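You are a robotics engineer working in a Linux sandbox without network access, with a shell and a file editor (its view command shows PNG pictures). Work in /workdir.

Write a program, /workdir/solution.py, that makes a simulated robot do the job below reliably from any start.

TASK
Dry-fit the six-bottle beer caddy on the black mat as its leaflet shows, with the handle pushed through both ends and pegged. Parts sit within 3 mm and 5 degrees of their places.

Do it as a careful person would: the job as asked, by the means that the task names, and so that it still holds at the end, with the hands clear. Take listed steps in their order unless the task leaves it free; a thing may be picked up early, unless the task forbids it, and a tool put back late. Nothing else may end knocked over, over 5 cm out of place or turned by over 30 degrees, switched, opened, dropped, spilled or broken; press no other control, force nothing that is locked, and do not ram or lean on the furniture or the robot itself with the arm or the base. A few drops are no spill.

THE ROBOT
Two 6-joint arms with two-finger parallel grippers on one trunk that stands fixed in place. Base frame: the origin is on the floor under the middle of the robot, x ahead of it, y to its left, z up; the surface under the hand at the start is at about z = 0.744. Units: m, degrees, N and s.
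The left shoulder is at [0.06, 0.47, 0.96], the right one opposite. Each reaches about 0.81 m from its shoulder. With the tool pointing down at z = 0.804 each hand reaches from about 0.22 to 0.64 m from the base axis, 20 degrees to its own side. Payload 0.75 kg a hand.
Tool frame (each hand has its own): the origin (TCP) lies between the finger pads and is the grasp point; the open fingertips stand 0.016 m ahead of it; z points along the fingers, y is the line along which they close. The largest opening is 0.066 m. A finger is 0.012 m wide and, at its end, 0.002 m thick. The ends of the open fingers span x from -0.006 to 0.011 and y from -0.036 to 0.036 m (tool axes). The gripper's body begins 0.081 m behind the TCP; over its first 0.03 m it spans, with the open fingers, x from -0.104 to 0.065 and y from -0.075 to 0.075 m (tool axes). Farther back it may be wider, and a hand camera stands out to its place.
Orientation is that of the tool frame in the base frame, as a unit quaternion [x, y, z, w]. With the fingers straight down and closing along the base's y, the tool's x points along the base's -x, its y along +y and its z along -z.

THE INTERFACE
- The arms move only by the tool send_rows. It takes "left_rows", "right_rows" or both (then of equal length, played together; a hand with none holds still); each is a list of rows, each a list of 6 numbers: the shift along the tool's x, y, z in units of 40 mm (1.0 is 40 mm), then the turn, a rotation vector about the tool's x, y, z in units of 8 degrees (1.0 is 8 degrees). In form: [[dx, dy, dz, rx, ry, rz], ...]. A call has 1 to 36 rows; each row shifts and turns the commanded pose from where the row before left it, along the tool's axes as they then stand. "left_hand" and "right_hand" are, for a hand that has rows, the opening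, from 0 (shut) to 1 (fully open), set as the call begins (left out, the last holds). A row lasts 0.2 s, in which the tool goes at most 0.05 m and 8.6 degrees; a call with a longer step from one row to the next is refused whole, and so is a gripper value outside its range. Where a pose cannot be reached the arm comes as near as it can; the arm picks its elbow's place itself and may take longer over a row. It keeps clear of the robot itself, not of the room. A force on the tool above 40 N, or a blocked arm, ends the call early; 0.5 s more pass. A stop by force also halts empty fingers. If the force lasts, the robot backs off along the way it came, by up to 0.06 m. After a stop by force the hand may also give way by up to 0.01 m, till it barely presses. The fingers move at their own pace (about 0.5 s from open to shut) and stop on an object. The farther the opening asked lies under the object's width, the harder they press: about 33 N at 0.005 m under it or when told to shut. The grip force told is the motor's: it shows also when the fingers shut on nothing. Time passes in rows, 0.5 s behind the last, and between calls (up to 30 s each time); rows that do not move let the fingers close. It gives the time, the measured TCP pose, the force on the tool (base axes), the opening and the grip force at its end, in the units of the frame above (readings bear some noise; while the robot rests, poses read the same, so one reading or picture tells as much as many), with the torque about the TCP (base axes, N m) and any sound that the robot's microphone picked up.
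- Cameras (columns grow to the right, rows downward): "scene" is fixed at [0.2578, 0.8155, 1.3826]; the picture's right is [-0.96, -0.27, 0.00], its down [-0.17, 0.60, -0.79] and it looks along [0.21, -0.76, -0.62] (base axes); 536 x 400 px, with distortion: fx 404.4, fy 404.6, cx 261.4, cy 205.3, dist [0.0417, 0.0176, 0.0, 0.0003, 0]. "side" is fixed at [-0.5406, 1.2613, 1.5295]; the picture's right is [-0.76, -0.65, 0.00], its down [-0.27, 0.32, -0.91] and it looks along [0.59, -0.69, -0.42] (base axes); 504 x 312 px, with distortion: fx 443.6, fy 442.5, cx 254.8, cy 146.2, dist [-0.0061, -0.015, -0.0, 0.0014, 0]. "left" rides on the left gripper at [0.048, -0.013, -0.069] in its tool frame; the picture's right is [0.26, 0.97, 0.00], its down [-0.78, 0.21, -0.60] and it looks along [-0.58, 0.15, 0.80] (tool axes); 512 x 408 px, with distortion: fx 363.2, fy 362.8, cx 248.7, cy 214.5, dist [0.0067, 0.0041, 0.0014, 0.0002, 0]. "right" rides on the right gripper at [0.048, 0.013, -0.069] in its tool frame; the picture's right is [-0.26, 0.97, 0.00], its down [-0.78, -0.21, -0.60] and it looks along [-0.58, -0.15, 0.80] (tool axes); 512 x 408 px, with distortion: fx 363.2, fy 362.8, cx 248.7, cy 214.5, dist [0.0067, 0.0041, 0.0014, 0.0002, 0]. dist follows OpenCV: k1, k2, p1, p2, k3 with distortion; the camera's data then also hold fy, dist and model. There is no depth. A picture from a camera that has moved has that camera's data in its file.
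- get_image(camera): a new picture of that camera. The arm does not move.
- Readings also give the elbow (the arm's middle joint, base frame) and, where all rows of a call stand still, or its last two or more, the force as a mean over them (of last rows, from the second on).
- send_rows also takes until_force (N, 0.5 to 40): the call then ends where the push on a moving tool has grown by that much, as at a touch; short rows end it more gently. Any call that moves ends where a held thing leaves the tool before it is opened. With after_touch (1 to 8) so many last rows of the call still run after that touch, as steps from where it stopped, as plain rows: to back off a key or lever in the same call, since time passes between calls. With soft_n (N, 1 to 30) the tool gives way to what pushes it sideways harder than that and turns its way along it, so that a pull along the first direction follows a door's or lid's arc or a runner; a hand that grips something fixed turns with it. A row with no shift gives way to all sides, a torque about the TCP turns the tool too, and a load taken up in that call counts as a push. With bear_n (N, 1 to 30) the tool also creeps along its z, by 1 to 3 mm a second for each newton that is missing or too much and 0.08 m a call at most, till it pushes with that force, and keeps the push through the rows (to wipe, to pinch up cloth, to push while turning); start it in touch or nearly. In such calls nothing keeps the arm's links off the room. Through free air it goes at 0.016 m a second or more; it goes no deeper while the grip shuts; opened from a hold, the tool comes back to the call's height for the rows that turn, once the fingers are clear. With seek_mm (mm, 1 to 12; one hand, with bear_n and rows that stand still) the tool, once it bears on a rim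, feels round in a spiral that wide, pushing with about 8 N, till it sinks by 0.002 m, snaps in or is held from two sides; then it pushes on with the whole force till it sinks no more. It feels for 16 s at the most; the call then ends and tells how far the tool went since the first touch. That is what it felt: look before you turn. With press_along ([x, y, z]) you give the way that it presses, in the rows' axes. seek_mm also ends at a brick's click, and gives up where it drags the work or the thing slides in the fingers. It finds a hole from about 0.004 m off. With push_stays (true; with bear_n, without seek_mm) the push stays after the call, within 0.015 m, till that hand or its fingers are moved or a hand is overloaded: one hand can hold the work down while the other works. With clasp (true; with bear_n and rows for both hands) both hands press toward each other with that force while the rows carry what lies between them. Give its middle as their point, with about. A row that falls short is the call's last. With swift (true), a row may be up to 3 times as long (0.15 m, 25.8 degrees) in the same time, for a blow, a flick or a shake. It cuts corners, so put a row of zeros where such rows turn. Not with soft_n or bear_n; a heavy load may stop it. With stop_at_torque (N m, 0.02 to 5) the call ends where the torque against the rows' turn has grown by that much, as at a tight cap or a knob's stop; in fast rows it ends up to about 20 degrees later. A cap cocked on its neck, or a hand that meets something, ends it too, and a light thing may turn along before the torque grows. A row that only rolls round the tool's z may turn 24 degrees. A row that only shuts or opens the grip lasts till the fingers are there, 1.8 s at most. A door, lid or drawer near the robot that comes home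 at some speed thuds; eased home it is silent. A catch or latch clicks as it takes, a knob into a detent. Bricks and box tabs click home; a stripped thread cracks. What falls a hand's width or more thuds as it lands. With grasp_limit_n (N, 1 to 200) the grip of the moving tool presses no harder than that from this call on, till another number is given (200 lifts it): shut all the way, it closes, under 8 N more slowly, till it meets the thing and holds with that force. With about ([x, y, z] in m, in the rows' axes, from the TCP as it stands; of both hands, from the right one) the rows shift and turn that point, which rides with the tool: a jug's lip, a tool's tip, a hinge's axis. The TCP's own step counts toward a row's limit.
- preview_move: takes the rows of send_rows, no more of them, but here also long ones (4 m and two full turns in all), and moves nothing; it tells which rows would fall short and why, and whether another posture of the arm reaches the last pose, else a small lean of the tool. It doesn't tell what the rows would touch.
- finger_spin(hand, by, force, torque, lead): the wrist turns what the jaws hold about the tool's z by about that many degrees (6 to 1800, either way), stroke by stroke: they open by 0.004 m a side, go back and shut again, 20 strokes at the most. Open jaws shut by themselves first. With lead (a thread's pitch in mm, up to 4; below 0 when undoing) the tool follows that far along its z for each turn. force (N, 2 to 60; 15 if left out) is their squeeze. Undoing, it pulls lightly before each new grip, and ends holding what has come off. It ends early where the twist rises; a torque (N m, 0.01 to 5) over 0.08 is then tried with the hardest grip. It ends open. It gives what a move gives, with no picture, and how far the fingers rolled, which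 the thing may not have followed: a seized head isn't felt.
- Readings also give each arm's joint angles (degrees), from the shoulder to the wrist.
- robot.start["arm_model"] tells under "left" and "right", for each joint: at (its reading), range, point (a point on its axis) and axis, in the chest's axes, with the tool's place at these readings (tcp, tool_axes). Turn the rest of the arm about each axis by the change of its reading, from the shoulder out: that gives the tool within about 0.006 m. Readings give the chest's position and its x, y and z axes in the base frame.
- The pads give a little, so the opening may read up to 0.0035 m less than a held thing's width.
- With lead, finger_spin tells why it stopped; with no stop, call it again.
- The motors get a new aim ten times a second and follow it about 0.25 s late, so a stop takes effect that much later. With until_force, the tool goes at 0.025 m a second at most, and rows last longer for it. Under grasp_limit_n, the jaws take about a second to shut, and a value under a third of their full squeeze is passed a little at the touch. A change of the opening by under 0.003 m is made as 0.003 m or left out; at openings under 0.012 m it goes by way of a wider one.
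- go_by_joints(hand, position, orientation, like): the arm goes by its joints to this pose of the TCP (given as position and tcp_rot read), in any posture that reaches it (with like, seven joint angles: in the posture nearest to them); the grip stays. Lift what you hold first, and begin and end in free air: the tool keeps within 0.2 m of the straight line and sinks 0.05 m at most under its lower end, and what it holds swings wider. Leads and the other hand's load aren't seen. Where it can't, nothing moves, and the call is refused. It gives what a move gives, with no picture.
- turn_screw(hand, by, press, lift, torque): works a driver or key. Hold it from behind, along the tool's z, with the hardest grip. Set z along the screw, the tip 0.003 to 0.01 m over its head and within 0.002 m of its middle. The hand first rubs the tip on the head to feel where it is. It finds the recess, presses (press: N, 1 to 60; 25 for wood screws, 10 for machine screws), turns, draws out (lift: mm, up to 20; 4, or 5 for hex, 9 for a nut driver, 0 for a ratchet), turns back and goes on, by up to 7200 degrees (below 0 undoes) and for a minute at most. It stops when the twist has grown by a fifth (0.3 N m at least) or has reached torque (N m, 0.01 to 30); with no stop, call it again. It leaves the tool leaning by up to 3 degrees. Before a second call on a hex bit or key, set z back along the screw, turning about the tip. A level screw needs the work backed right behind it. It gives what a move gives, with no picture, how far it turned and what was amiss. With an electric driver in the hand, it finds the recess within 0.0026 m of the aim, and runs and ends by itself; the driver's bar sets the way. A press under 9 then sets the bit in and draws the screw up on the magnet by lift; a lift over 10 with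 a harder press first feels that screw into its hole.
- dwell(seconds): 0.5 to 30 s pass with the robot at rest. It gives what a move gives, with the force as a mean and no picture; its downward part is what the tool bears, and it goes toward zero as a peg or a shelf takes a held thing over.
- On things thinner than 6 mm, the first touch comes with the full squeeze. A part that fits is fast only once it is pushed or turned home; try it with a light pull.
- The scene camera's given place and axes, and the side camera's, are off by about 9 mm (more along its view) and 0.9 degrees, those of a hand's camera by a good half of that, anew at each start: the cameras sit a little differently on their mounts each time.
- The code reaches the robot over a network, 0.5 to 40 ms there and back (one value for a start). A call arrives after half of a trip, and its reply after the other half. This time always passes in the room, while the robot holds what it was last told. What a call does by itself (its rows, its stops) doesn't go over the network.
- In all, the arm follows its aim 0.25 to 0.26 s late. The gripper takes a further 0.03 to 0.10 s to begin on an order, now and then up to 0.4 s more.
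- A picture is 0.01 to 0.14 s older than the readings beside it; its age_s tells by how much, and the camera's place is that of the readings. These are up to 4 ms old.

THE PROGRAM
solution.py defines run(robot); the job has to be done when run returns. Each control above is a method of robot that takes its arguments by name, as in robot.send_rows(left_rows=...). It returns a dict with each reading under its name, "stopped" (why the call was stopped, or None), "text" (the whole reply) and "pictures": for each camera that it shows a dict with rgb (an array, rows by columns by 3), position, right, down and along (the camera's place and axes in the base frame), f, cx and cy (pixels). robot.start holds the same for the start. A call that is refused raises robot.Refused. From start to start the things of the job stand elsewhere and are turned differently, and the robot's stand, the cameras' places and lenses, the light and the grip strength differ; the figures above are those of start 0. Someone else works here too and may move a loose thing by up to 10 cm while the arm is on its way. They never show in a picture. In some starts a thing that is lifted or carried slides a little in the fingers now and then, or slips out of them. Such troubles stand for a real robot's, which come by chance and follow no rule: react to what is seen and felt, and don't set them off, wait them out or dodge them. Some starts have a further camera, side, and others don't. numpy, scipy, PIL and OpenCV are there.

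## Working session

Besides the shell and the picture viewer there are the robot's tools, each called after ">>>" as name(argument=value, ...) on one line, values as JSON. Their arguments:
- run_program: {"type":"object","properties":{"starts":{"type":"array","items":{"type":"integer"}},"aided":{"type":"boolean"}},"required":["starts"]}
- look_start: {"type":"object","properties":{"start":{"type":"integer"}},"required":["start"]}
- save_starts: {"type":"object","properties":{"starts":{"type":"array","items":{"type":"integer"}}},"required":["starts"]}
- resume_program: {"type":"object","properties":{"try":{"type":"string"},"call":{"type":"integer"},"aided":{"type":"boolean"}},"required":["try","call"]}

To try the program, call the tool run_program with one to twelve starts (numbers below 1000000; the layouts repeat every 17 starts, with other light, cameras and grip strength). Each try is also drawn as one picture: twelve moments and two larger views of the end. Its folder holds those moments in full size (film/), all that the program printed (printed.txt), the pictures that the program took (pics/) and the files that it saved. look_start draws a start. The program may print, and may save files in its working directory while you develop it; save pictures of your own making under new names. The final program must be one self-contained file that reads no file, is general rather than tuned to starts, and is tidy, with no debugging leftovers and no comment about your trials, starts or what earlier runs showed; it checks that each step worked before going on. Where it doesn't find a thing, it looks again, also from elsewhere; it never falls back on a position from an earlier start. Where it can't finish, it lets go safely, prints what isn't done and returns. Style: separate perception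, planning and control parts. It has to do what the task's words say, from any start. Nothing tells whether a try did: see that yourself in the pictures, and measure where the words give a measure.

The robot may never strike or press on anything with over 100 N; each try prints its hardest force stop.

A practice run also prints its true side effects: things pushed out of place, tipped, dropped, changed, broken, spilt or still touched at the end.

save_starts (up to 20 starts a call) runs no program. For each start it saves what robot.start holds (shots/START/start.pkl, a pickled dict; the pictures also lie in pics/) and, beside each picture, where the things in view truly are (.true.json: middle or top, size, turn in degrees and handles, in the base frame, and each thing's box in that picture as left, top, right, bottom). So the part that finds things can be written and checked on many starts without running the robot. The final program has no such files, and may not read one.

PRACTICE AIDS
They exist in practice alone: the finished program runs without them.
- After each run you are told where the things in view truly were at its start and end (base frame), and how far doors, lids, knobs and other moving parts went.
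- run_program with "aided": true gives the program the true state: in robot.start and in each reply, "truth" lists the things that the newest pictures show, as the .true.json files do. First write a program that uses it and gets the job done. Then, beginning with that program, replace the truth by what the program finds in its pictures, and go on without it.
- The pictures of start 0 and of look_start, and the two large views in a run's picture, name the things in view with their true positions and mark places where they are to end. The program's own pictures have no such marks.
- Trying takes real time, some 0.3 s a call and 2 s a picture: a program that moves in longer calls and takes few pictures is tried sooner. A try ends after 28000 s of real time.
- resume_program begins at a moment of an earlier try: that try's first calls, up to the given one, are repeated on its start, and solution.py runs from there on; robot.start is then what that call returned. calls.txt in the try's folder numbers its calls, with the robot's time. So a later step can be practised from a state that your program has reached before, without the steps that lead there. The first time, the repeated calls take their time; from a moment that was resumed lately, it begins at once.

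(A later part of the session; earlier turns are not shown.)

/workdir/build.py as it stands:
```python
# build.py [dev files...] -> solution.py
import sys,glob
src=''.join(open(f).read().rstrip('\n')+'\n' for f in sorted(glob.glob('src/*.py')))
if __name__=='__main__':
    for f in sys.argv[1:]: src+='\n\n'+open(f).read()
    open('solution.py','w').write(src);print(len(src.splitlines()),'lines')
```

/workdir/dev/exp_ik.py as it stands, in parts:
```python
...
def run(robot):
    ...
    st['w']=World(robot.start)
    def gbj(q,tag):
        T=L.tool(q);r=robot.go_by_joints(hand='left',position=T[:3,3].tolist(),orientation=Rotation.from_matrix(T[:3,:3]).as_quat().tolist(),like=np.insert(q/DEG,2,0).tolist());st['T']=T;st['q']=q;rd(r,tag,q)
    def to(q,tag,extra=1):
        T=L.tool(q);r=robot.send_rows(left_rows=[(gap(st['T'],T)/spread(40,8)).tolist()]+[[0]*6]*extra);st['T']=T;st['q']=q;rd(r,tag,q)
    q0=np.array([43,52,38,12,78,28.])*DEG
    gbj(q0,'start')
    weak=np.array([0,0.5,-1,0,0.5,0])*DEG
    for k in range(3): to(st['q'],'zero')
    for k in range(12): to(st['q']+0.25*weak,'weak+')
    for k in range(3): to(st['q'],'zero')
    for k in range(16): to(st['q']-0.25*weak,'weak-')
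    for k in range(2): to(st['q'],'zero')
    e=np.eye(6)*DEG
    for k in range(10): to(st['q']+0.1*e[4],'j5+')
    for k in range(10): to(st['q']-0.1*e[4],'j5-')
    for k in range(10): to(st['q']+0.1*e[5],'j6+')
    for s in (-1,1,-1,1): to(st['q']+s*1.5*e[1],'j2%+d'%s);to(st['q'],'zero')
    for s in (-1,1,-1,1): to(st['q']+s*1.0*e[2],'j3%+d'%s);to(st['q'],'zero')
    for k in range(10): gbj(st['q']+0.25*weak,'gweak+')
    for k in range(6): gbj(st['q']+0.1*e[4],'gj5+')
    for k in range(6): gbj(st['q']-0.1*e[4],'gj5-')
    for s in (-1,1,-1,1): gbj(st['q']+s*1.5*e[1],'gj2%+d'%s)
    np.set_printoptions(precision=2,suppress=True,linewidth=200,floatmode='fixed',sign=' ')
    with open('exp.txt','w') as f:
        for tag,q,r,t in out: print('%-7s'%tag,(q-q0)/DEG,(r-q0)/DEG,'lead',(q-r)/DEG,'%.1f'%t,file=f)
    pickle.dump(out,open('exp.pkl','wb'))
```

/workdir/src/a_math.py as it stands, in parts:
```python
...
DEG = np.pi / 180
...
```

```bash
cd /workdir && cut -c1-160 runs/025_start2/exp.txt | sed 's/  */ /g'
```

```text
start [ 0.00 0.00 0.00 0.00 0.00 0.00] [-0.04 0.67 0.54 -0.23 0.76 0.38] lead [ 0.04 -0.67 -0.54 0.23 -0.76 -0.38] 1.5
zero [ 0.00 0.00 0.00 0.00 0.00 0.00] [-0.01 0.70 0.50 -0.21 0.41 0.04] lead [ 0.01 -0.70 -0.50 0.21 -0.41 -0.04] 2.4
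zero [ 0.00 0.00 0.00 0.00 0.00 0.00] [-0.01 0.70 0.48 -0.21 0.39 0.04] lead [ 0.01 -0.70 -0.48 0.21 -0.39 -0.04] 3.3
zero [ 0.00 0.00 0.00 0.00 0.00 0.00] [-0.01 0.73 0.42 -0.20 0.38 0.04] lead [ 0.01 -0.73 -0.42 0.20 -0.38 -0.04] 4.2
weak+ [ 0.00 0.12 -0.25 0.00 0.13 0.00] [-0.01 0.74 0.41 -0.20 0.36 0.04] lead [ 0.01 -0.62 -0.66 0.20 -0.24 -0.04] 5.2
weak+ [ 0.00 0.25 -0.50 0.00 0.25 0.00] [-0.01 0.74 0.40 -0.20 0.36 0.04] lead [ 0.01 -0.49 -0.90 0.20 -0.11 -0.04] 6.1
weak+ [ 0.00 0.37 -0.75 0.00 0.38 0.00] [-0.01 0.77 0.35 -0.20 0.36 0.05] lead [ 0.01 -0.39 -1.10 0.20 0.02 -0.05] 7.0
weak+ [ 0.00 0.50 -1.00 0.00 0.50 0.00] [-0.02 1.09 -0.29 -0.19 0.51 0.05] lead [ 0.02 -0.59 -0.71 0.19 -0.01 -0.05] 7.9
weak+ [ 0.00 0.62 -1.25 0.00 0.63 0.00] [-0.04 1.14 -0.39 -0.13 0.58 0.04] lead [ 0.04 -0.52 -0.86 0.13 0.05 -0.04] 8.8
weak+ [ 0.00 0.75 -1.50 0.00 0.75 0.00] [-0.04 1.22 -0.59 -0.13 0.69 0.06] lead [ 0.04 -0.47 -0.91 0.13 0.06 -0.06] 9.8
weak+ [ 0.00 0.87 -1.75 0.00 0.88 0.00] [-0.03 1.23 -0.61 -0.14 0.68 0.01] lead [ 0.03 -0.35 -1.14 0.14 0.20 -0.01] 10.7
weak+ [ 0.00 1.00 -2.00 0.00 1.00 0.00] [-0.02 1.39 -1.01 -0.14 0.89 0.04] lead [ 0.02 -0.39 -0.99 0.14 0.11 -0.04] 11.6
weak+ [ 0.00 1.12 -2.25 0.00 1.13 0.00] [-0.02 1.42 -1.08 -0.14 0.92 0.04] lead [ 0.02 -0.29 -1.17 0.14 0.20 -0.04] 12.5
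weak+ [ 0.00 1.25 -2.50 0.00 1.25 0.00] [-0.02 1.42 -1.08 -0.14 0.92 0.04] lead [ 0.02 -0.17 -1.42 0.14 0.33 -0.04] 13.4
weak+ [ 0.00 1.37 -2.75 0.00 1.38 0.00] [-0.02 1.42 -1.09 -0.13 0.91 0.04] lead [ 0.02 -0.05 -1.66 0.13 0.46 -0.04] 14.4
weak+ [ 0.00 1.50 -3.00 0.00 1.50 0.00] [-0.01 1.47 -1.18 -0.13 0.95 0.05] lead [ 0.01 0.03 -1.82 0.13 0.55 -0.05] 15.3
zero [ 0.00 1.50 -3.00 0.00 1.50 0.00] [-0.01 1.49 -1.22 -0.13 0.99 0.05] lead [ 0.01 0.01 -1.78 0.13 0.51 -0.05] 16.2
zero [ 0.00 1.50 -3.00 0.00 1.50 0.00] [-0.01 1.49 -1.23 -0.13 0.98 0.05] lead [ 0.01 0.01 -1.77 0.13 0.52 -0.05] 17.1
zero [ 0.00 1.50 -3.00 0.00 1.50 0.00] [-0.02 1.52 -1.29 -0.10 1.00 0.05] lead [ 0.02 -0.02 -1.71 0.10 0.50 -0.05] 18.1
weak- [ 0.00 1.37 -2.75 0.00 1.38 0.00] [-0.02 1.53 -1.29 -0.10 0.99 0.05] lead [ 0.02 -0.15 -1.46 0.10 0.39 -0.05] 19.0
weak- [ 0.00 1.25 -2.50 0.00 1.25 0.00] [-0.01 1.52 -1.29 -0.12 0.97 0.05] lead [ 0.01 -0.27 -1.21 0.12 0.28 -0.05] 19.9
weak- [ 0.00 1.12 -2.25 0.00 1.13 0.00] [-0.02 1.56 -1.33 -0.10 0.99 0.05] lead [ 0.02 -0.43 -0.92 0.10 0.13 -0.05] 20.8
weak- [ 0.00 1.00 -2.00 0.00 1.00 0.00] [-0.02 1.57 -1.33 -0.10 0.99 0.05] lead [ 0.02 -0.57 -0.67 0.10 0.01 -0.05] 21.7
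weak- [ 0.00 0.87 -1.75 0.00 0.88 0.00] [-0.03 1.61 -1.02 -0.07 0.76 0.02] lead [ 0.03 -0.73 -0.73 0.07 0.11 -0.02] 22.7
weak- [ 0.00 0.75 -1.50 0.00 0.75 0.00] [-0.03 1.62 -1.01 -0.08 0.76 0.02] lead [ 0.03 -0.87 -0.49 0.08 -0.01 -0.02] 23.6
weak- [ 0.00 0.62 -1.25 0.00 0.63 0.00] [-0.03 1.62 -0.97 -0.08 0.72 0.02] lead [ 0.03 -0.99 -0.28 0.08 -0.09 -0.02] 24.5
weak- [ 0.00 0.50 -1.00 0.00 0.50 0.00] [-0.01 1.63 -0.54 -0.11 0.44 0.05] lead [ 0.01 -1.13 -0.46 0.11 0.06 -0.05] 25.4
weak- [ 0.00 0.37 -0.75 0.00 0.38 0.00] [-0.01 1.64 -0.54 -0.11 0.43 0.05] lead [ 0.01 -1.26 -0.21 0.11 -0.06 -0.05] 26.4
weak- [ 0.00 0.25 -0.50 0.00 0.25 0.00] [-0.01 1.64 -0.52 -0.11 0.44 0.04] lead [ 0.01 -1.39 0.02 0.11 -0.19 -0.04] 27.3
weak- [ 0.00 0.12 -0.25 0.00 0.13 0.00] [-0.00 1.60 0.11 -0.14 0.28 0.01] lead [ 0.00 -1.48 -0.36 0.14 -0.15 -0.01] 28.2
weak- [ 0.00 0.00 0.00 0.00 0.00 0.00] [-0.01 1.58 0.15 -0.14 0.24 0.01] lead [ 0.01 -1.58 -0.15 0.14 -0.24 -0.01] 29.1
weak- [ 0.00 -0.12 0.25 0.00 -0.13 0.00] [-0.00 1.57 0.30 -0.13 0.09 -0.06] lead [ 0.00 -1.69 -0.05 0.13 -0.22 0.06] 30.0
weak- [ 0.00 -0.25 0.50 0.00 -0.25 0.00] [-0.01 1.59 1.17 -0.12 -0.32 -0.18] lead [ 0.01 -1.84 -0.67 0.12 0.07 0.18] 30.9
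weak- [ 0.00 -0.37 0.75 0.00 -0.38 0.00] [-0.01 1.59 1.17 -0.12 -0.32 -0.18] lead [ 0.01 -1.97 -0.42 0.12 -0.06 0.18] 31.9
weak- [ 0.00 -0.50 1.00 0.00 -0.50 0.00] [-0.01 1.51 1.88 -0.13 -0.65 -0.27] lead [ 0.01 -2.01 -0.88 0.13 0.15 0.27] 32.8
zero [ 0.00 -0.50 1.00 0.00 -0.50 0.00] [-0.00 1.47 1.92 -0.13 -0.68 -0.27] lead [ 0.00 -1.97 -0.92 0.13 0.18 0.27] 33.7
zero [ 0.00 -0.50 1.00 0.00 -0.50 0.00] [-0.00 1.44 1.95 -0.13 -0.68 -0.27] lead [ 0.00 -1.94 -0.95 0.13 0.18 0.27] 34.6
j5+ [ 0.00 -0.50 1.00 0.00 -0.40 0.00] [-0.00 1.39 1.96 -0.12 -0.73 -0.27] lead [ 0.00 -1.89 -0.96 0.12 0.33 0.27] 35.6
j5+ [ 0.00 -0.50 1.00 0.00 -0.30 0.00] [-0.01 1.37 1.97 -0.13 -0.71 -0.27] lead [ 0.01 -1.87 -0.97 0.13 0.41 0.27] 36.5
j5+ [ 0.00 -0.50 1.00 0.00 -0.20 0.00] [-0.00 1.33 1.60 -0.09 0.08 -0.16] lead [ 0.00 -1.83 -0.60 0.09 -0.28 0.16] 37.4
j5+ [ 0.00 -0.50 1.00 0.00 -0.10 0.00] [-0.00 1.31 1.58 -0.09 0.08 -0.16] lead [ 0.00 -1.81 -0.58 0.09 -0.18 0.16] 38.3
j5+ [ 0.00 -0.50 1.00 0.00 -0.00 0.00] [-0.02 1.33 1.50 -0.09 0.10 -0.16] lead [ 0.02 -1.83 -0.50 0.09 -0.10 0.16] 39.2
j5+ [ 0.00 -0.50 1.00 0.00 0.10 0.00] [-0.04 1.32 1.48 -0.04 0.17 -0.17] lead [ 0.04 -1.82 -0.48 0.04 -0.07 0.17] 40.2
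j5+ [ 0.00 -0.50 1.00 0.00 0.20 0.00] [-0.04 1.31 1.55 -0.04 0.06 -0.17] lead [ 0.04 -1.81 -0.55 0.04 0.14 0.17] 41.1
j5+ [ 0.00 -0.50 1.00 0.00 0.30 0.00] [-0.04 1.26 1.98 -0.00 -0.11 -0.15] lead [ 0.04 -1.76 -0.98 0.00 0.41 0.15] 42.0
j5+ [ 0.00 -0.50 1.00 0.00 0.40 0.00] [-0.02 1.24 1.40 -0.03 0.66 -0.18] lead [ 0.02 -1.74 -0.40 0.03 -0.26 0.18] 42.9
j5+ [ 0.00 -0.50 1.00 0.00 0.50 0.00] [-0.04 1.24 1.38 0.03 0.66 -0.19] lead [ 0.04 -1.74 -0.38 -0.03 -0.16 0.19] 43.9
j5- [ 0.00 -0.50 1.00 0.00 0.40 0.00] [-0.04 1.22 1.37 0.03 0.67 -0.18] lead [ 0.04 -1.72 -0.37 -0.03 -0.27 0.18] 44.8
j5- [ 0.00 -0.50 1.00 0.00 0.30 0.00] [-0.05 1.18 1.40 0.03 0.72 -0.19] lead [ 0.05 -1.68 -0.40 -0.03 -0.42 0.19] 45.7
j5- [ 0.00 -0.50 1.00 0.00 0.20 0.00] [-0.05 1.14 0.79 0.02 1.01 -0.15] lead [ 0.05 -1.64 0.21 -0.02 -0.81 0.15] 46.6
j5- [ 0.00 -0.50 1.00 0.00 0.10 0.00] [-0.04 1.12 0.80 0.00 0.99 -0.09] lead [ 0.04 -1.62 0.20 -0.00 -0.89 0.09] 47.5
j5- [ 0.00 -0.50 1.00 0.00 -0.00 0.00] [-0.04 1.18 1.08 -0.11 0.26 -0.15] lead [ 0.04 -1.68 -0.08 0.11 -0.26 0.15] 48.6
j5- [ 0.00 -0.50 1.00 0.00 -0.10 0.00] [-0.05 1.16 1.41 -0.03 0.06 -0.18] lead [ 0.05 -1.66 -0.41 0.03 -0.16 0.18] 49.5
j5- [ 0.00 -0.50 1.00 0.00 -0.20 0.00] [-0.06 1.14 1.41 0.01 0.06 -0.18] lead [ 0.06 -1.64 -0.41 -0.01 -0.26 0.18] 50.4
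j5- [ 0.00 -0.50 1.00 0.00 -0.30 0.00] [-0.05 1.09 1.09 0.00 0.30 -0.19] lead [ 0.05 -1.59 -0.09 -0.00 -0.60 0.19] 51.3
j5- [ 0.00 -0.50 1.00 0.00 -0.40 0.00] [-0.05 1.11 0.92 0.01 0.32 -0.19] lead [ 0.05 -1.61 0.08 -0.01 -0.72 0.19] 52.2
j5- [ 0.00 -0.50 1.00 0.00 -0.50 0.00] [-0.09 1.12 0.91 -0.08 -0.12 -0.17] lead [ 0.09 -1.62 0.09 0.08 -0.38 0.17] 53.3
j6+ [ 0.00 -0.50 1.00 0.00 -0.50 0.10] [-0.05 1.09 1.07 -0.07 -0.25 -0.17] lead [ 0.05 -1.59 -0.07 0.07 -0.25 0.27] 54.2
j6+ [ 0.00 -0.50 1.00 0.00 -0.50 0.20] [-0.05 1.08 1.08 -0.07 -0.24 -0.17] lead [ 0.05 -1.58 -0.08 0.07 -0.26 0.37] 55.1
j6+ [ 0.00 -0.50 1.00 0.00 -0.50 0.30] [-0.06 1.09 2.29 -0.03 -1.21 -0.01] lead [ 0.06 -1.59 -1.29 0.03 0.71 0.31] 56.0
j6+ [ 0.00 -0.50 1.00 0.00 -0.50 0.40] [-0.06 1.05 2.31 -0.04 -1.22 -0.01] lead [ 0.06 -1.55 -1.31 0.04 0.72 0.41] 57.0
j6+ [ 0.00 -0.50 1.00 0.00 -0.50 0.50] [-0.06 1.04 2.31 -0.03 -1.21 0.04] lead [ 0.06 -1.54 -1.31 0.03 0.71 0.46] 57.9
j6+ [ 0.00 -0.50 1.00 0.00 -0.50 0.60] [-0.07 1.01 2.21 0.01 -0.91 0.54] lead [ 0.07 -1.51 -1.21 -0.01 0.41 0.06] 58.8
j6+ [ 0.00 -0.50 1.00 0.00 -0.50 0.70] [-0.08 0.99 2.09 -0.01 -0.80 0.61] lead [ 0.08 -1.49 -1.09 0.01 0.30 0.09] 59.7
j6+ [ 0.00 -0.50 1.00 0.00 -0.50 0.80] [-0.07 0.99 2.02 -0.03 -0.79 0.61] lead [ 0.07 -1.49 -1.02 0.03 0.29 0.19] 60.6
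j6+ [ 0.00 -0.50 1.00 0.00 -0.50 0.90] [-0.05 0.99 1.98 0.01 -0.83 0.62] lead [ 0.05 -1.49 -0.98 -0.01 0.33 0.28] 61.6
j6+ [ 0.00 -0.50 1.00 0.00 -0.50 1.00] [-0.05 0.95 2.00 0.01 -0.83 0.62] lead [ 0.05 -1.45 -1.00 -0.01 0.33 0.38] 62.5
j2-1 [ 0.00 -2.00 1.00 0.00 -0.50 1.00] [-0.09 0.29 1.33 0.13 -0.19 0.95] lead [ 0.09 -2.29 -0.33 -0.13 -0.31 0.05] 63.4
zero [ 0.00 -2.00 1.00 0.00 -0.50 1.00] [-0.08 0.27 1.32 0.13 -0.18 0.96] lead [ 0.08 -2.27 -0.32 -0.13 -0.32 0.04] 64.3
j2+1 [ 0.00 -0.50 1.00 0.00 -0.50 1.00] [-0.06 0.30 1.70 0.04 -0.72 0.98] lead [ 0.06 -0.80 -0.70 -0.04 0.22 0.02] 65.2
zero [ 0.00 -0.50 1.00 0.00 -0.50 1.00] [-0.05 0.28 1.76 0.04 -0.75 0.98] lead [ 0.05 -0.78 -0.76 -0.04 0.25 0.02] 66.2
j2-1 [ 0.00 -2.00 1.00 0.00 -0.50 1.00] [-0.07 0.21 0.81 0.01 0.00 1.12] lead [ 0.07 -2.21 0.19 -0.01 -0.50 -0.12] 67.1
zero [ 0.00 -2.00 1.00 0.00 -0.50 1.00] [-0.06 0.19 0.76 -0.02 0.03 1.12] lead [ 0.06 -2.19 0.24 0.02 -0.53 -0.12] 68.0
j2+1 [ 0.00 -0.50 1.00 0.00 -0.50 1.00] [-0.04 0.25 1.40 -0.08 -0.66 1.13] lead [ 0.04 -0.75 -0.40 0.08 0.16 -0.13] 68.9
zero [ 0.00 -0.50 1.00 0.00 -0.50 1.00] [-0.03 0.25 1.49 -0.09 -0.73 1.13] lead [ 0.03 -0.75 -0.49 0.09 0.23 -0.13] 69.8
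j3-1 [ 0.00 -0.50 -0.00 0.00 -0.50 1.00] [-0.04 0.31 1.09 0.01 -0.53 1.14] lead [ 0.04 -0.81 -1.09 -0.01 0.03 -0.14] 70.8
zero [ 0.00 -0.50 -0.00 0.00 -0.50 1.00] [-0.04 0.32 1.08 0.02 -0.54 1.14] lead [ 0.04 -0.82 -1.08 -0.02 0.04 -0.14] 71.7
j3+1 [ 0.00 -0.50 1.00 0.00 -0.50 1.00] [-0.05 0.35 2.00 -0.01 -1.03 1.13] lead [ 0.05 -0.85 -1.00 0.01 0.53 -0.13] 72.6
zero [ 0.00 -0.50 1.00 0.00 -0.50 1.00] [-0.04 0.32 2.06 -0.01 -1.06 1.13] lead [ 0.04 -0.82 -1.06 0.01 0.56 -0.13] 73.5
j3-1 [ 0.00 -0.50 -0.00 0.00 -0.50 1.00] [-0.04 0.40 0.12 -0.14 -0.01 1.10] lead [ 0.04 -0.90 -0.12 0.14 -0.49 -0.10] 74.5
zero [ 0.00 -0.50 -0.00 0.00 -0.50 1.00] [-0.04 0.43 0.11 -0.14 -0.04 1.10] lead [ 0.04 -0.93 -0.11 0.14 -0.46 -0.10] 75.4
j3+1 [ 0.00 -0.50 1.00 0.00 -0.50 1.00] [-0.04 0.49 0.79 -0.19 -0.23 1.12] lead [ 0.04 -0.99 0.21 0.19 -0.27 -0.12] 76.3
zero [ 0.00 -0.50 1.00 0.00 -0.50 1.00] [-0.04 0.50 0.80 -0.16 -0.22 1.11] lead [ 0.04 -1.00 0.20 0.16 -0.28 -0.11] 77.2
gweak+ [ 0.00 -0.37 0.75 0.00 -0.38 1.00] [-0.04 0.49 0.87 -0.14 -0.23 1.12] lead [ 0.04 -0.87 -0.12 0.14 -0.14 -0.12] 77.9
gweak+ [ 0.00 -0.25 0.50 0.00 -0.25 1.00] [-0.04 0.50 0.88 -0.14 -0.23 1.11] lead [ 0.04 -0.75 -0.38 0.14 -0.02 -0.11] 78.7
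gweak+ [ 0.00 -0.12 0.25 0.00 -0.13 1.00] [-0.03 0.54 0.86 -0.14 -0.27 1.12] lead [ 0.03 -0.67 -0.61 0.14 0.15 -0.12] 79.4
gweak+ [ 0.00 0.00 0.00 0.00 0.00 1.00] [-0.03 0.53 0.87 -0.12 -0.16 1.07] lead [ 0.03 -0.53 -0.87 0.12 0.16 -0.07] 80.1
gweak+ [ 0.00 0.12 -0.25 0.00 0.13 1.00] [-0.03 0.54 0.86 -0.12 -0.17 1.07] lead [ 0.03 -0.41 -1.11 0.12 0.29 -0.07] 80.8
gweak+ [ 0.00 0.25 -0.50 0.00 0.25 1.00] [-0.03 0.74 0.37 -0.12 0.13 1.09] lead [ 0.03 -0.49 -0.87 0.12 0.12 -0.09] 81.6
gweak+ [ 0.00 0.37 -0.75 0.00 0.38 1.00] [-0.03 0.75 0.35 -0.11 0.12 1.09] lead [ 0.03 -0.38 -1.10 0.11 0.26 -0.09] 82.3
gweak+ [ 0.00 0.50 -1.00 0.00 0.50 1.00] [-0.04 0.75 0.33 -0.12 0.19 1.09] lead [ 0.04 -0.25 -1.33 0.12 0.31 -0.09] 83.0
gweak+ [ 0.00 0.62 -1.25 0.00 0.63 1.00] [-0.03 0.97 -0.01 -0.11 0.29 1.11] lead [ 0.03 -0.35 -1.24 0.11 0.33 -0.11] 83.8
gweak+ [ 0.00 0.75 -1.50 0.00 0.75 1.00] [-0.03 1.21 -0.51 -0.11 0.56 1.13] lead [ 0.03 -0.46 -0.99 0.11 0.19 -0.13] 84.5
gj5+ [ 0.00 0.75 -1.50 0.00 0.85 1.00] [-0.04 1.21 -0.52 -0.11 0.56 1.13] lead [ 0.04 -0.46 -0.98 0.11 0.29 -0.13] 85.2
gj5+ [ 0.00 0.75 -1.50 0.00 0.95 1.00] [-0.03 1.22 -0.53 -0.11 0.55 1.13] lead [ 0.03 -0.47 -0.97 0.11 0.40 -0.13] 85.9
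gj5+ [ 0.00 0.75 -1.50 0.00 1.05 1.00] [-0.03 1.22 -0.54 -0.14 0.64 0.92] lead [ 0.03 -0.47 -0.96 0.14 0.41 0.08] 86.7
gj5+ [ 0.00 0.75 -1.50 0.00 1.15 1.00] [-0.03 1.23 -0.55 -0.01 0.85 0.88] lead [ 0.03 -0.48 -0.95 0.01 0.30 0.12] 87.4
gj5+ [ 0.00 0.75 -1.50 0.00 1.25 1.00] [-0.03 1.26 -0.60 -0.01 0.88 0.89] lead [ 0.03 -0.51 -0.90 0.01 0.37 0.11] 88.1
gj5+ [ 0.00 0.75 -1.50 0.00 1.35 1.00] [-0.03 1.28 -0.63 -0.01 0.90 0.89] lead [ 0.03 -0.53 -0.87 0.01 0.45 0.11] 88.8
gj5- [ 0.00 0.75 -1.50 0.00 1.25 1.00] [-0.03 1.29 -0.63 -0.01 0.89 0.89] lead [ 0.03 -0.54 -0.87 0.01 0.36 0.11] 89.5
gj5- [ 0.00 0.75 -1.50 0.00 1.15 1.00] [-0.02 1.29 -0.64 -0.01 0.88 0.89] lead [ 0.02 -0.54 -0.86 0.01 0.27 0.11] 90.2
gj5- [ 0.00 0.75 -1.50 0.00 1.05 1.00] [-0.04 1.30 -0.66 0.03 1.03 0.94] lead [ 0.04 -0.55 -0.84 -0.03 0.02 0.06] 91.0
gj5- [ 0.00 0.75 -1.50 0.00 0.95 1.00] [-0.04 1.38 -0.85 0.03 0.97 0.89] lead [ 0.04 -0.63 -0.65 -0.03 -0.02 0.11] 91.7
gj5- [ 0.00 0.75 -1.50 0.00 0.85 1.00] [-0.03 1.39 -0.86 0.00 0.93 0.89] lead [ 0.03 -0.64 -0.64 -0.00 -0.08 0.11] 92.4
gj5- [ 0.00 0.75 -1.50 0.00 0.75 1.00] [-0.01 1.47 -1.04 0.01 0.97 0.91] lead [ 0.01 -0.72 -0.46 -0.01 -0.22 0.09] 93.1
gj2-1 [ 0.00 -0.75 -1.50 0.00 0.75 1.00] [-0.03 1.44 -1.01 -0.00 0.97 0.90] lead [ 0.03 -2.19 -0.49 0.00 -0.22 0.10] 93.9
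gj2+1 [ 0.00 0.75 -1.50 0.00 0.75 1.00] [-0.03 1.44 -0.83 -0.01 0.62 0.92] lead [ 0.03 -0.69 -0.67 0.01 0.13 0.08] 94.6
gj2-1 [ 0.00 -0.75 -1.50 0.00 0.75 1.00] [-0.03 1.52 -1.20 -0.08 1.07 0.95] lead [ 0.03 -2.27 -0.30 0.08 -0.32 0.05] 95.4
gj2+1 [ 0.00 0.75 -1.50 0.00 0.75 1.00] [-0.02 1.59 -1.01 -0.10 0.68 0.93] lead [ 0.02 -0.84 -0.49 0.10 0.07 0.07] 96.1
```

```bash
cd /workdir && python3 - <<'EOF'
s=open('dev/exp_ik.py').read()
i=s.index("    for k in range(3): to(st['q'],'zero')");j=s.index("    np.set_print")
s=s[:i]+'''    e=np.eye(6)*DEG
    for k in range(2): to(st['q'],'zero')
    for k in range(24): to(st['q']+0.1*e[5],'j6+')
    for k in range(24): to(st['q']-0.1*e[5],'j6-')
    for k in range(5):
        to(st['q']+3*e[5],'J6+');to(st['q']-3*e[5],'J6-')
    for k in range(4): gbj(st['q'],'gsame')
    for k in range(5):
        gbj(st['q']+3*e[5],'gJ6+');gbj(st['q']-3*e[5],'gJ6-')
'''+s[j:]
s=s.replace("print('%-7s'%tag,(q-q0)/DEG,(r-q0)/DEG,'lead',(q-r)/DEG,'%.1f'%t,file=f)","print('%-6s'%tag,'%.1f'%((q-q0)[5]/DEG),(r-q0)/DEG,file=f)")
open('dev/exp_ik.py','w').write(s)
EOF
python3 build.py dev/exp_ik.py
```

```text
3135 lines
```

>>> run_program(starts=[2], aided=true)

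```text
start 2: the program ran to its end; ended at 67 s after 75 calls; force stops 0; side effects: none; picture: runs/026_start2/film.png
truly, at the start (base frame, m): caddy floor middle [0.552, -0.002, 0.751], turned -90.0 degrees; end panel middle [0.505, -0.332, 0.874], turned 0.0 degrees; pale slat middle [0.419, 0.395, 0.763], turned 0.0 degrees; red slat middle [0.419, 0.227, 0.763], turned 0.0 degrees; pale slat middle [0.419, 0.311, 0.763], turned 0.0 degrees; top rail middle [0.35, -0.002, 0.757], turned -90.0 degrees; short divider middle [0.505, -0.207, 0.781], turned 0.0 degrees; handle peg middle [0.466, 0.426, 0.766], turned 120.0 degrees; end panel middle [0.505, -0.395, 0.874], turned 0.0 degrees; pale slat middle [0.419, 0.353, 0.763], turned 0.0 degrees; red slat middle [0.419, 0.185, 0.763], turned 0.0 degrees; pale slat middle [0.419, 0.269, 0.763], turned 0.0 degrees; top rail middle [0.413, -0.002, 0.757], turned -88.0 degrees; short divider middle [0.505, -0.267, 0.781], turned 0.0 degrees; handle peg middle [0.676, 0.163, 0.766], turned -28.0 degrees; long divider middle [0.335, -0.292, 0.786], turned -90.0 degrees
truly, at the end (base frame, m): caddy floor middle [0.552, -0.002, 0.751], turned -90.0 degrees; end panel middle [0.505, -0.332, 0.874], turned 0.0 degrees; pale slat middle [0.419, 0.395, 0.763], turned 0.0 degrees; red slat middle [0.419, 0.227, 0.763], turned 0.0 degrees; pale slat middle [0.419, 0.311, 0.763], turned 0.0 degrees; top rail middle [0.35, -0.002, 0.757], turned -90.0 degrees; short divider middle [0.505, -0.207, 0.781], turned 0.0 degrees; handle peg middle [0.466, 0.426, 0.766], turned 120.0 degrees; end panel middle [0.505, -0.395, 0.874], turned 0.0 degrees; pale slat middle [0.419, 0.353, 0.763], turned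 0.0 degrees; red slat middle [0.419, 0.185, 0.763], turned 0.0 degrees; pale slat middle [0.419, 0.269, 0.763], turned 0.0 degrees; top rail middle [0.413, -0.002, 0.757], turned -88.0 degrees; short divider middle [0.505, -0.267, 0.781], turned 0.0 degrees; handle peg middle [0.676, 0.163, 0.766], turned -28.0 degrees; long divider middle [0.335, -0.292, 0.786], turned -90.0 degrees
```

```bash
cd /workdir && cat runs/026_start2/exp.txt | sed 's/  */ /g' | paste - - 
```

```text
start 0.0 [-0.09 0.49 0.85 -0.13 0.43 0.21]	zero 0.0 [-0.09 0.53 0.69 -0.09 0.46 0.22]
zero 0.0 [-0.10 0.52 0.67 -0.09 0.46 0.22]	j6+ 0.1 [-0.09 0.57 0.60 -0.12 0.41 0.22]
j6+ 0.2 [-0.08 0.58 0.58 -0.11 0.38 0.22]	j6+ 0.3 [-0.08 0.60 0.57 -0.12 -0.03 0.20]
j6+ 0.4 [-0.07 0.61 0.58 -0.12 -0.03 0.20]	j6+ 0.5 [-0.07 0.62 0.59 -0.12 -0.03 0.20]
j6+ 0.6 [-0.07 0.62 0.59 -0.12 -0.04 0.20]	j6+ 0.7 [-0.08 0.63 0.63 -0.08 0.09 0.63]
j6+ 0.8 [-0.08 0.63 0.62 -0.08 0.08 0.63]	j6+ 0.9 [-0.08 0.67 0.53 -0.08 0.14 0.63]
j6+ 1.0 [-0.10 0.69 0.48 -0.02 0.16 0.62]	j6+ 1.1 [-0.10 0.69 0.48 -0.02 0.16 0.62]
j6+ 1.2 [-0.09 0.73 0.42 -0.02 0.19 0.63]	j6+ 1.3 [-0.09 0.73 0.43 0.01 0.30 1.12]
j6+ 1.4 [-0.09 0.73 0.41 0.01 0.29 1.12]	j6+ 1.5 [-0.09 0.73 0.41 0.01 0.29 1.12]
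j6+ 1.6 [-0.08 0.78 0.32 0.01 0.33 1.13]	j6+ 1.7 [-0.07 0.78 0.32 -0.19 0.32 1.62]
j6+ 1.8 [-0.08 0.78 0.31 -0.19 0.31 1.62]	j6+ 1.9 [-0.07 0.79 0.31 -0.19 0.29 1.62]
j6+ 2.0 [-0.07 0.79 0.30 -0.20 0.30 1.68]	j6+ 2.1 [-0.07 0.83 0.60 0.04 -0.03 1.90]
j6+ 2.2 [-0.08 0.83 0.60 -0.02 0.08 1.91]	j6+ 2.3 [-0.08 0.83 0.60 -0.02 0.08 1.91]
j6+ 2.4 [-0.07 0.91 0.87 0.00 -0.42 2.09]	j6- 2.3 [-0.07 0.90 0.89 0.00 -0.41 2.09]
j6- 2.2 [-0.07 0.89 0.94 -0.03 -0.43 2.10]	j6- 2.1 [-0.07 0.87 0.99 -0.02 -0.44 2.03]
j6- 2.0 [-0.07 0.87 0.99 -0.02 -0.44 2.03]	j6- 1.9 [-0.06 0.86 0.99 -0.02 -0.43 2.03]
j6- 1.8 [-0.07 0.86 0.99 -0.01 -0.43 1.92]	j6- 1.7 [-0.07 0.86 0.99 -0.01 -0.43 1.92]
j6- 1.6 [-0.07 0.86 0.99 -0.01 -0.42 1.61]	j6- 1.5 [-0.07 0.87 0.99 -0.01 -0.42 1.61]
j6- 1.4 [-0.05 0.84 1.00 -0.01 -0.25 1.62]	j6- 1.3 [-0.06 0.83 1.01 0.03 -0.13 1.30]
j6- 1.2 [-0.06 0.82 1.00 0.03 -0.12 1.30]	j6- 1.1 [-0.07 0.84 0.82 0.02 0.08 1.31]
j6- 1.0 [-0.07 0.82 0.81 0.02 0.08 1.31]	j6- 0.9 [-0.07 0.85 0.39 0.01 0.35 1.02]
j6- 0.8 [-0.08 0.86 0.32 0.04 0.37 1.02]	j6- 0.7 [-0.06 0.99 -0.16 0.02 0.63 1.00]
j6- 0.6 [-0.06 0.99 -0.03 0.03 0.27 0.44]	j6- 0.5 [-0.06 1.01 -0.01 0.03 0.27 0.44]
j6- 0.4 [-0.06 1.03 -0.00 0.03 0.26 0.44]	j6- 0.3 [-0.07 0.99 0.08 0.02 0.26 0.43]
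j6- 0.2 [-0.08 0.99 0.12 0.05 0.23 0.43]	j6- 0.1 [-0.08 1.00 0.12 0.06 0.62 0.23]
j6- 0.0 [-0.08 1.00 0.10 0.04 0.60 0.23]	J6+ 3.0 [-0.07 1.00 0.12 0.02 0.40 2.74]
J6- -0.0 [-0.07 1.00 0.11 0.01 0.50 0.23]	J6+ 3.0 [-0.07 1.01 0.42 -0.12 0.12 2.73]
J6- -0.0 [-0.07 1.01 0.41 -0.01 0.09 0.14]	J6+ 3.0 [-0.07 1.02 0.40 -0.12 0.09 2.73]
J6- -0.0 [-0.08 1.02 0.80 -0.01 -0.21 0.05]	J6+ 3.0 [-0.08 1.05 0.72 -0.02 -0.30 2.73]
J6- -0.0 [-0.06 1.04 0.52 -0.04 0.28 0.20]	J6+ 3.0 [-0.07 1.05 0.93 -0.04 -0.29 2.57]
J6- -0.0 [-0.09 1.04 1.02 0.11 -0.31 0.02]	gsame -0.0 [-0.06 1.02 0.96 0.07 -0.17 -0.01]
gsame -0.0 [-0.06 1.04 0.90 0.07 -0.13 -0.00]	gsame -0.0 [-0.06 1.02 0.88 0.07 -0.13 0.00]
gsame -0.0 [-0.06 1.02 0.87 0.07 -0.15 0.00]	gJ6+ 3.0 [-0.09 1.02 0.82 0.08 -0.09 2.68]
gJ6- -0.0 [-0.08 1.02 0.40 0.09 0.27 0.30]	gJ6+ 3.0 [-0.08 1.02 0.14 -0.07 0.34 2.91]
gJ6- -0.0 [-0.05 1.01 0.41 -0.09 0.29 0.32]	gJ6+ 3.0 [-0.07 1.06 0.42 -0.02 -0.11 2.60]
gJ6- -0.0 [-0.08 1.01 0.37 -0.03 0.25 0.42]	gJ6+ 3.0 [-0.08 1.02 0.29 -0.14 0.26 3.11]
gJ6- -0.0 [-0.06 1.05 0.41 -0.09 0.18 0.42]	gJ6+ 3.0 [-0.05 1.06 0.69 -0.11 -0.34 2.70]
gJ6- -0.0 [-0.06 1.04 0.29 -0.00 0.37 0.54]	
```

```bash
cd /workdir && wc -l src/*.py && cat src/k_drive.py
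```

```text
   123 src/a_math.py
   234 src/b_shape.py
   112 src/bb_robot.py
   130 src/bc_kit.py
   184 src/c_view.py
   325 src/d_belief.py
   290 src/e_track.py
   194 src/f_find.py
   142 src/g_space.py
   202 src/h_fit.py
   272 src/i_grip.py
   133 src/j_look.py
   153 src/k_drive.py
   143 src/l_crew.py
   293 src/m_work.py
   176 src/n_job.py
  3106 total


# ---------------------------------------------------------------- control: moving the soft arms

class Lead:
    """How far each joint's command has to run ahead of the joint, learnt as the arm moves.

    Its terms: friction against the joint's way, sag under the arm's weight and under the load, a bias, and a local rest."""

    LOCAL = np.array([0.05, 0.15, 0.15, 0.12, 0.12, 0.1]) * DEG

    def __init__(self, linkage):
        self.linkage = linkage
        self.value = np.array([[0.15, 0, 0, 0], [0.81, -0.1, -0.25, -0.27], [0.4, -0.05, -0.3, -0.09],
                               [0.13, -0.69, -1.5, 0], [0.12, -0.25, -1, -0.1], [0.1, 0, -1.5, 0]]) * DEG
        doubt = np.array([[0.07, 0, 0, 0.08], [0.2, 0.04, 0.15, 0.2], [0.15, 0.06, 0.2, 0.2],
                          [0.07, 0.3, 1, 0.15], [0.07, 0.25, 0.7, 0.15], [0.07, 0, 1, 0.15]]) * DEG
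        self.value = np.c_[self.value, np.zeros(6)]
        self.cov = np.array([np.diag(np.square(row)) for row in np.c_[doubt, self.LOCAL]])
        self.way, self.q = np.zeros(6), np.zeros(6)
        self.load = (0.0, np.zeros(3))  # its weight, and its centre in the tool's axes

    def kept(self, q):
        return np.exp(-norm(q - self.q) / 0.7)

    def terms(self, q, way):
        centre = apply(self.linkage.tool(q), self.load[1])
        load = -self.load[0] * np.r_[EZ, np.cross(centre, EZ)] @ self.linkage.screws(q)
        return np.c_[way, self.linkage.loads(q), load, np.ones(6), np.full(6, self.kept(q))]

    def at(self, q, way):
        return np.sum(self.terms(q, way) * self.value, 1)

    def learn(self, q, way, lead, joints):
        kept, self.q = self.kept(q), q
        self.value[:, -1] *= kept
        self.cov[:, -1] *= kept
        self.cov[:, :, -1] *= kept
        self.cov[:, -1, -1] += (1 - kept ** 2) * self.LOCAL ** 2
        for j, terms in zip(np.flatnonzero(joints), self.terms(q, way)[joints]):
            gain = self.cov[j] @ terms / (terms @ self.cov[j] @ terms + (0.06 * DEG) ** 2)
            self.value[j] += gain * np.clip(lead[j] - terms @ self.value[j], -0.7 * DEG, 0.7 * DEG)
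            self.cov[j] -= np.outer(gain, terms @ self.cov[j])


class Drive:
    """Moves one arm so that its tool truly gets to where it is sent."""

    def __init__(self, robot, world, hand):
        self.robot, self.world, self.hand, self.linkage = robot, world, hand, hand.linkage
        self.lead = Lead(hand.linkage)
        self.aim = self.linkage.tool(hand.parent.read)
        self.shut = False
        self.drift = np.inf  # how many calls ago the commanded pose was set outright

    def sync(self):
        """Sets the commanded pose outright, since rows only tell changes to it."""
        read = self.hand.parent.read
        if np.isinf(self.drift):
            self.lead.way = np.zeros(6)
            self.aim = self.linkage.tool(read + self.lead.at(read, self.lead.way))
        with suppress(self.robot.Refused):
            reply = self.robot.go_by_joints(hand=self.hand.name, position=self.aim[:3, 3].tolist(),
                                            orientation=Rotation.from_matrix(self.aim[:3, :3]).as_quat().tolist(),
                                            like=np.insert(read / DEG, 2, 0).tolist())
            self.world.follow(reply)
            self.drift = np.inf if reply["stopped"] else 0

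    def send(self, aims, opening=None, **options):
        """Plays rows through commanded poses."""
        rows = []
        for aim in aims:
            step = gap(self.aim, aim)
            count = int(max(norm(step[:3]) / 0.049, norm(step[3:]) / (8.5 * DEG))) + 1
            for k in range(count):
                pose = blend(self.aim, aim, 1 / (count - k))
                rows.append((gap(self.aim, pose) / spread(40, 8)).tolist())
                self.aim = pose
        if opening is not None:
            self.shut = opening == 0
            options[self.hand.name + "_hand"] = float(np.clip(opening / FULL_OPEN, 0, 1))
        for first in range(0, len(rows), 36):
            reply = self.robot.send_rows(**{self.hand.name + "_rows": rows[first:first + 36]}, **options)
            self.world.follow(reply)
            self.drift += 1
            if reply["stopped"]:
                self.drift = np.inf
                self.sync()
            for hand in self.world.hands.values():
                part = self.world.held(hand)
                if part and hand.opening < EMPTY:
                    self.world.lose(part)
                    raise Trouble(f"the {part.kind.name} slipped out of the {hand.name} hand")
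            if reply["stopped"]:
                raise Trouble(f"the {self.hand.name} arm was stopped: {reply['stopped']}")

    def play(self, path, opening=None, free=True):
        """Leads the joints through true angles, one set for each row."""
        part = self.world.held(self.hand)
        self.lead.load = (part.kind.weight, apply(part.value, part.kind.centre)) if part and part.kind is not FLOOR else (0.0, np.zeros(3))
        begin = last = self.hand.parent.read
        command, way, aims = self.linkage.joints(self.aim), self.lead.way, []
        travelled = np.zeros(6)
        for q in path:
            read = self.hand.reading_for(q)
            moving = np.abs(read - last) > np.where(np.sign(read - last) == way, 0.02, 0.06) * DEG
            turned = moving & (np.sign(read - last) != way)
            travelled = np.where(turned, 0, travelled) + np.abs(read - last) * moving
            way, last = np.where(moving, np.sign(read - last), way), np.where(moving, read, last)
            command = np.where(moving, read + self.lead.at(read, way), command)
            aims.append(self.linkage.tool(command))
        self.lead.way = way
        self.send(aims, opening)
        read = self.hand.parent.read
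        if free and np.isfinite(self.drift):
            self.lead.learn(read, way, command - read, (travelled > 0.04 * DEG) & (np.abs(read - begin) > 0.04 * DEG))

    def travel(self, space, corners, opening=None):
        """Goes through free air along a route."""
        if np.isinf(self.drift) or (self.drift > (30 if space.load else 5) and space.clearance(self.hand.q) >= 0.6 * space.SAFE):
            self.sync()
        self.play(space.paced(corners), opening)

    def glide(self, poses, pace=8 * MM, opening=None, free=True):
        """Goes in straight lines through tool poses, by so much in each row."""
        line, last = [], self.hand.pose
        for pose in poses:
            step = gap(last, pose)
            count = int(max(norm(step[:3]), norm(step[3:]) * 0.2) / pace) + 1
            line += [blend(last, pose, (k + 1) / count) for k in range(count)]
            last = pose
        self.play(self.linkage.joints(np.array(line + line[-1:])), opening, free)

    def settle(self, pose, at, tolerance, tries=4):
        """Trims the tool to a pose, within a tolerance at the pose 'at'. Shoulder and elbow turn back only if they must."""
        for left in range(tries, -1, -1):
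            miss = gap(np.eye(4), inv(at) @ pose @ inv(self.hand.pose) @ at) / tolerance
            if np.abs(miss).max() < 1 or not left:
                break
            rows = adjoint(inv(at)) @ self.linkage.screws(self.hand.q) / tolerance[:, None]
            choices = []
            for stiff in ((), (1,), (2,), (1, 2)):
                ease = np.where(np.isin(np.arange(6), stiff), 1e-4, 0.7) * DEG
                step = np.linalg.solve(rows.T @ rows + np.diag(ease ** -2), rows.T @ miss)
                back = (step * self.lead.way < -0.01 * DEG)[1:3]
                choices.append((np.abs(rows @ step - miss).max() + 0.6 * back.sum(), step))
            self.play([self.linkage.joints(self.hand.pose) + min(choices, key=lambda choice: choice[0])[1]] * 2)
        if norm((miss * tolerance)[:3]) > 5 * MM:
            self.drift = np.inf
            raise Trouble(f"the {self.hand.name} hand does not get to where it is sent")

    def grip(self, opening, **options):
        self.send([self.aim], opening, **options)
```

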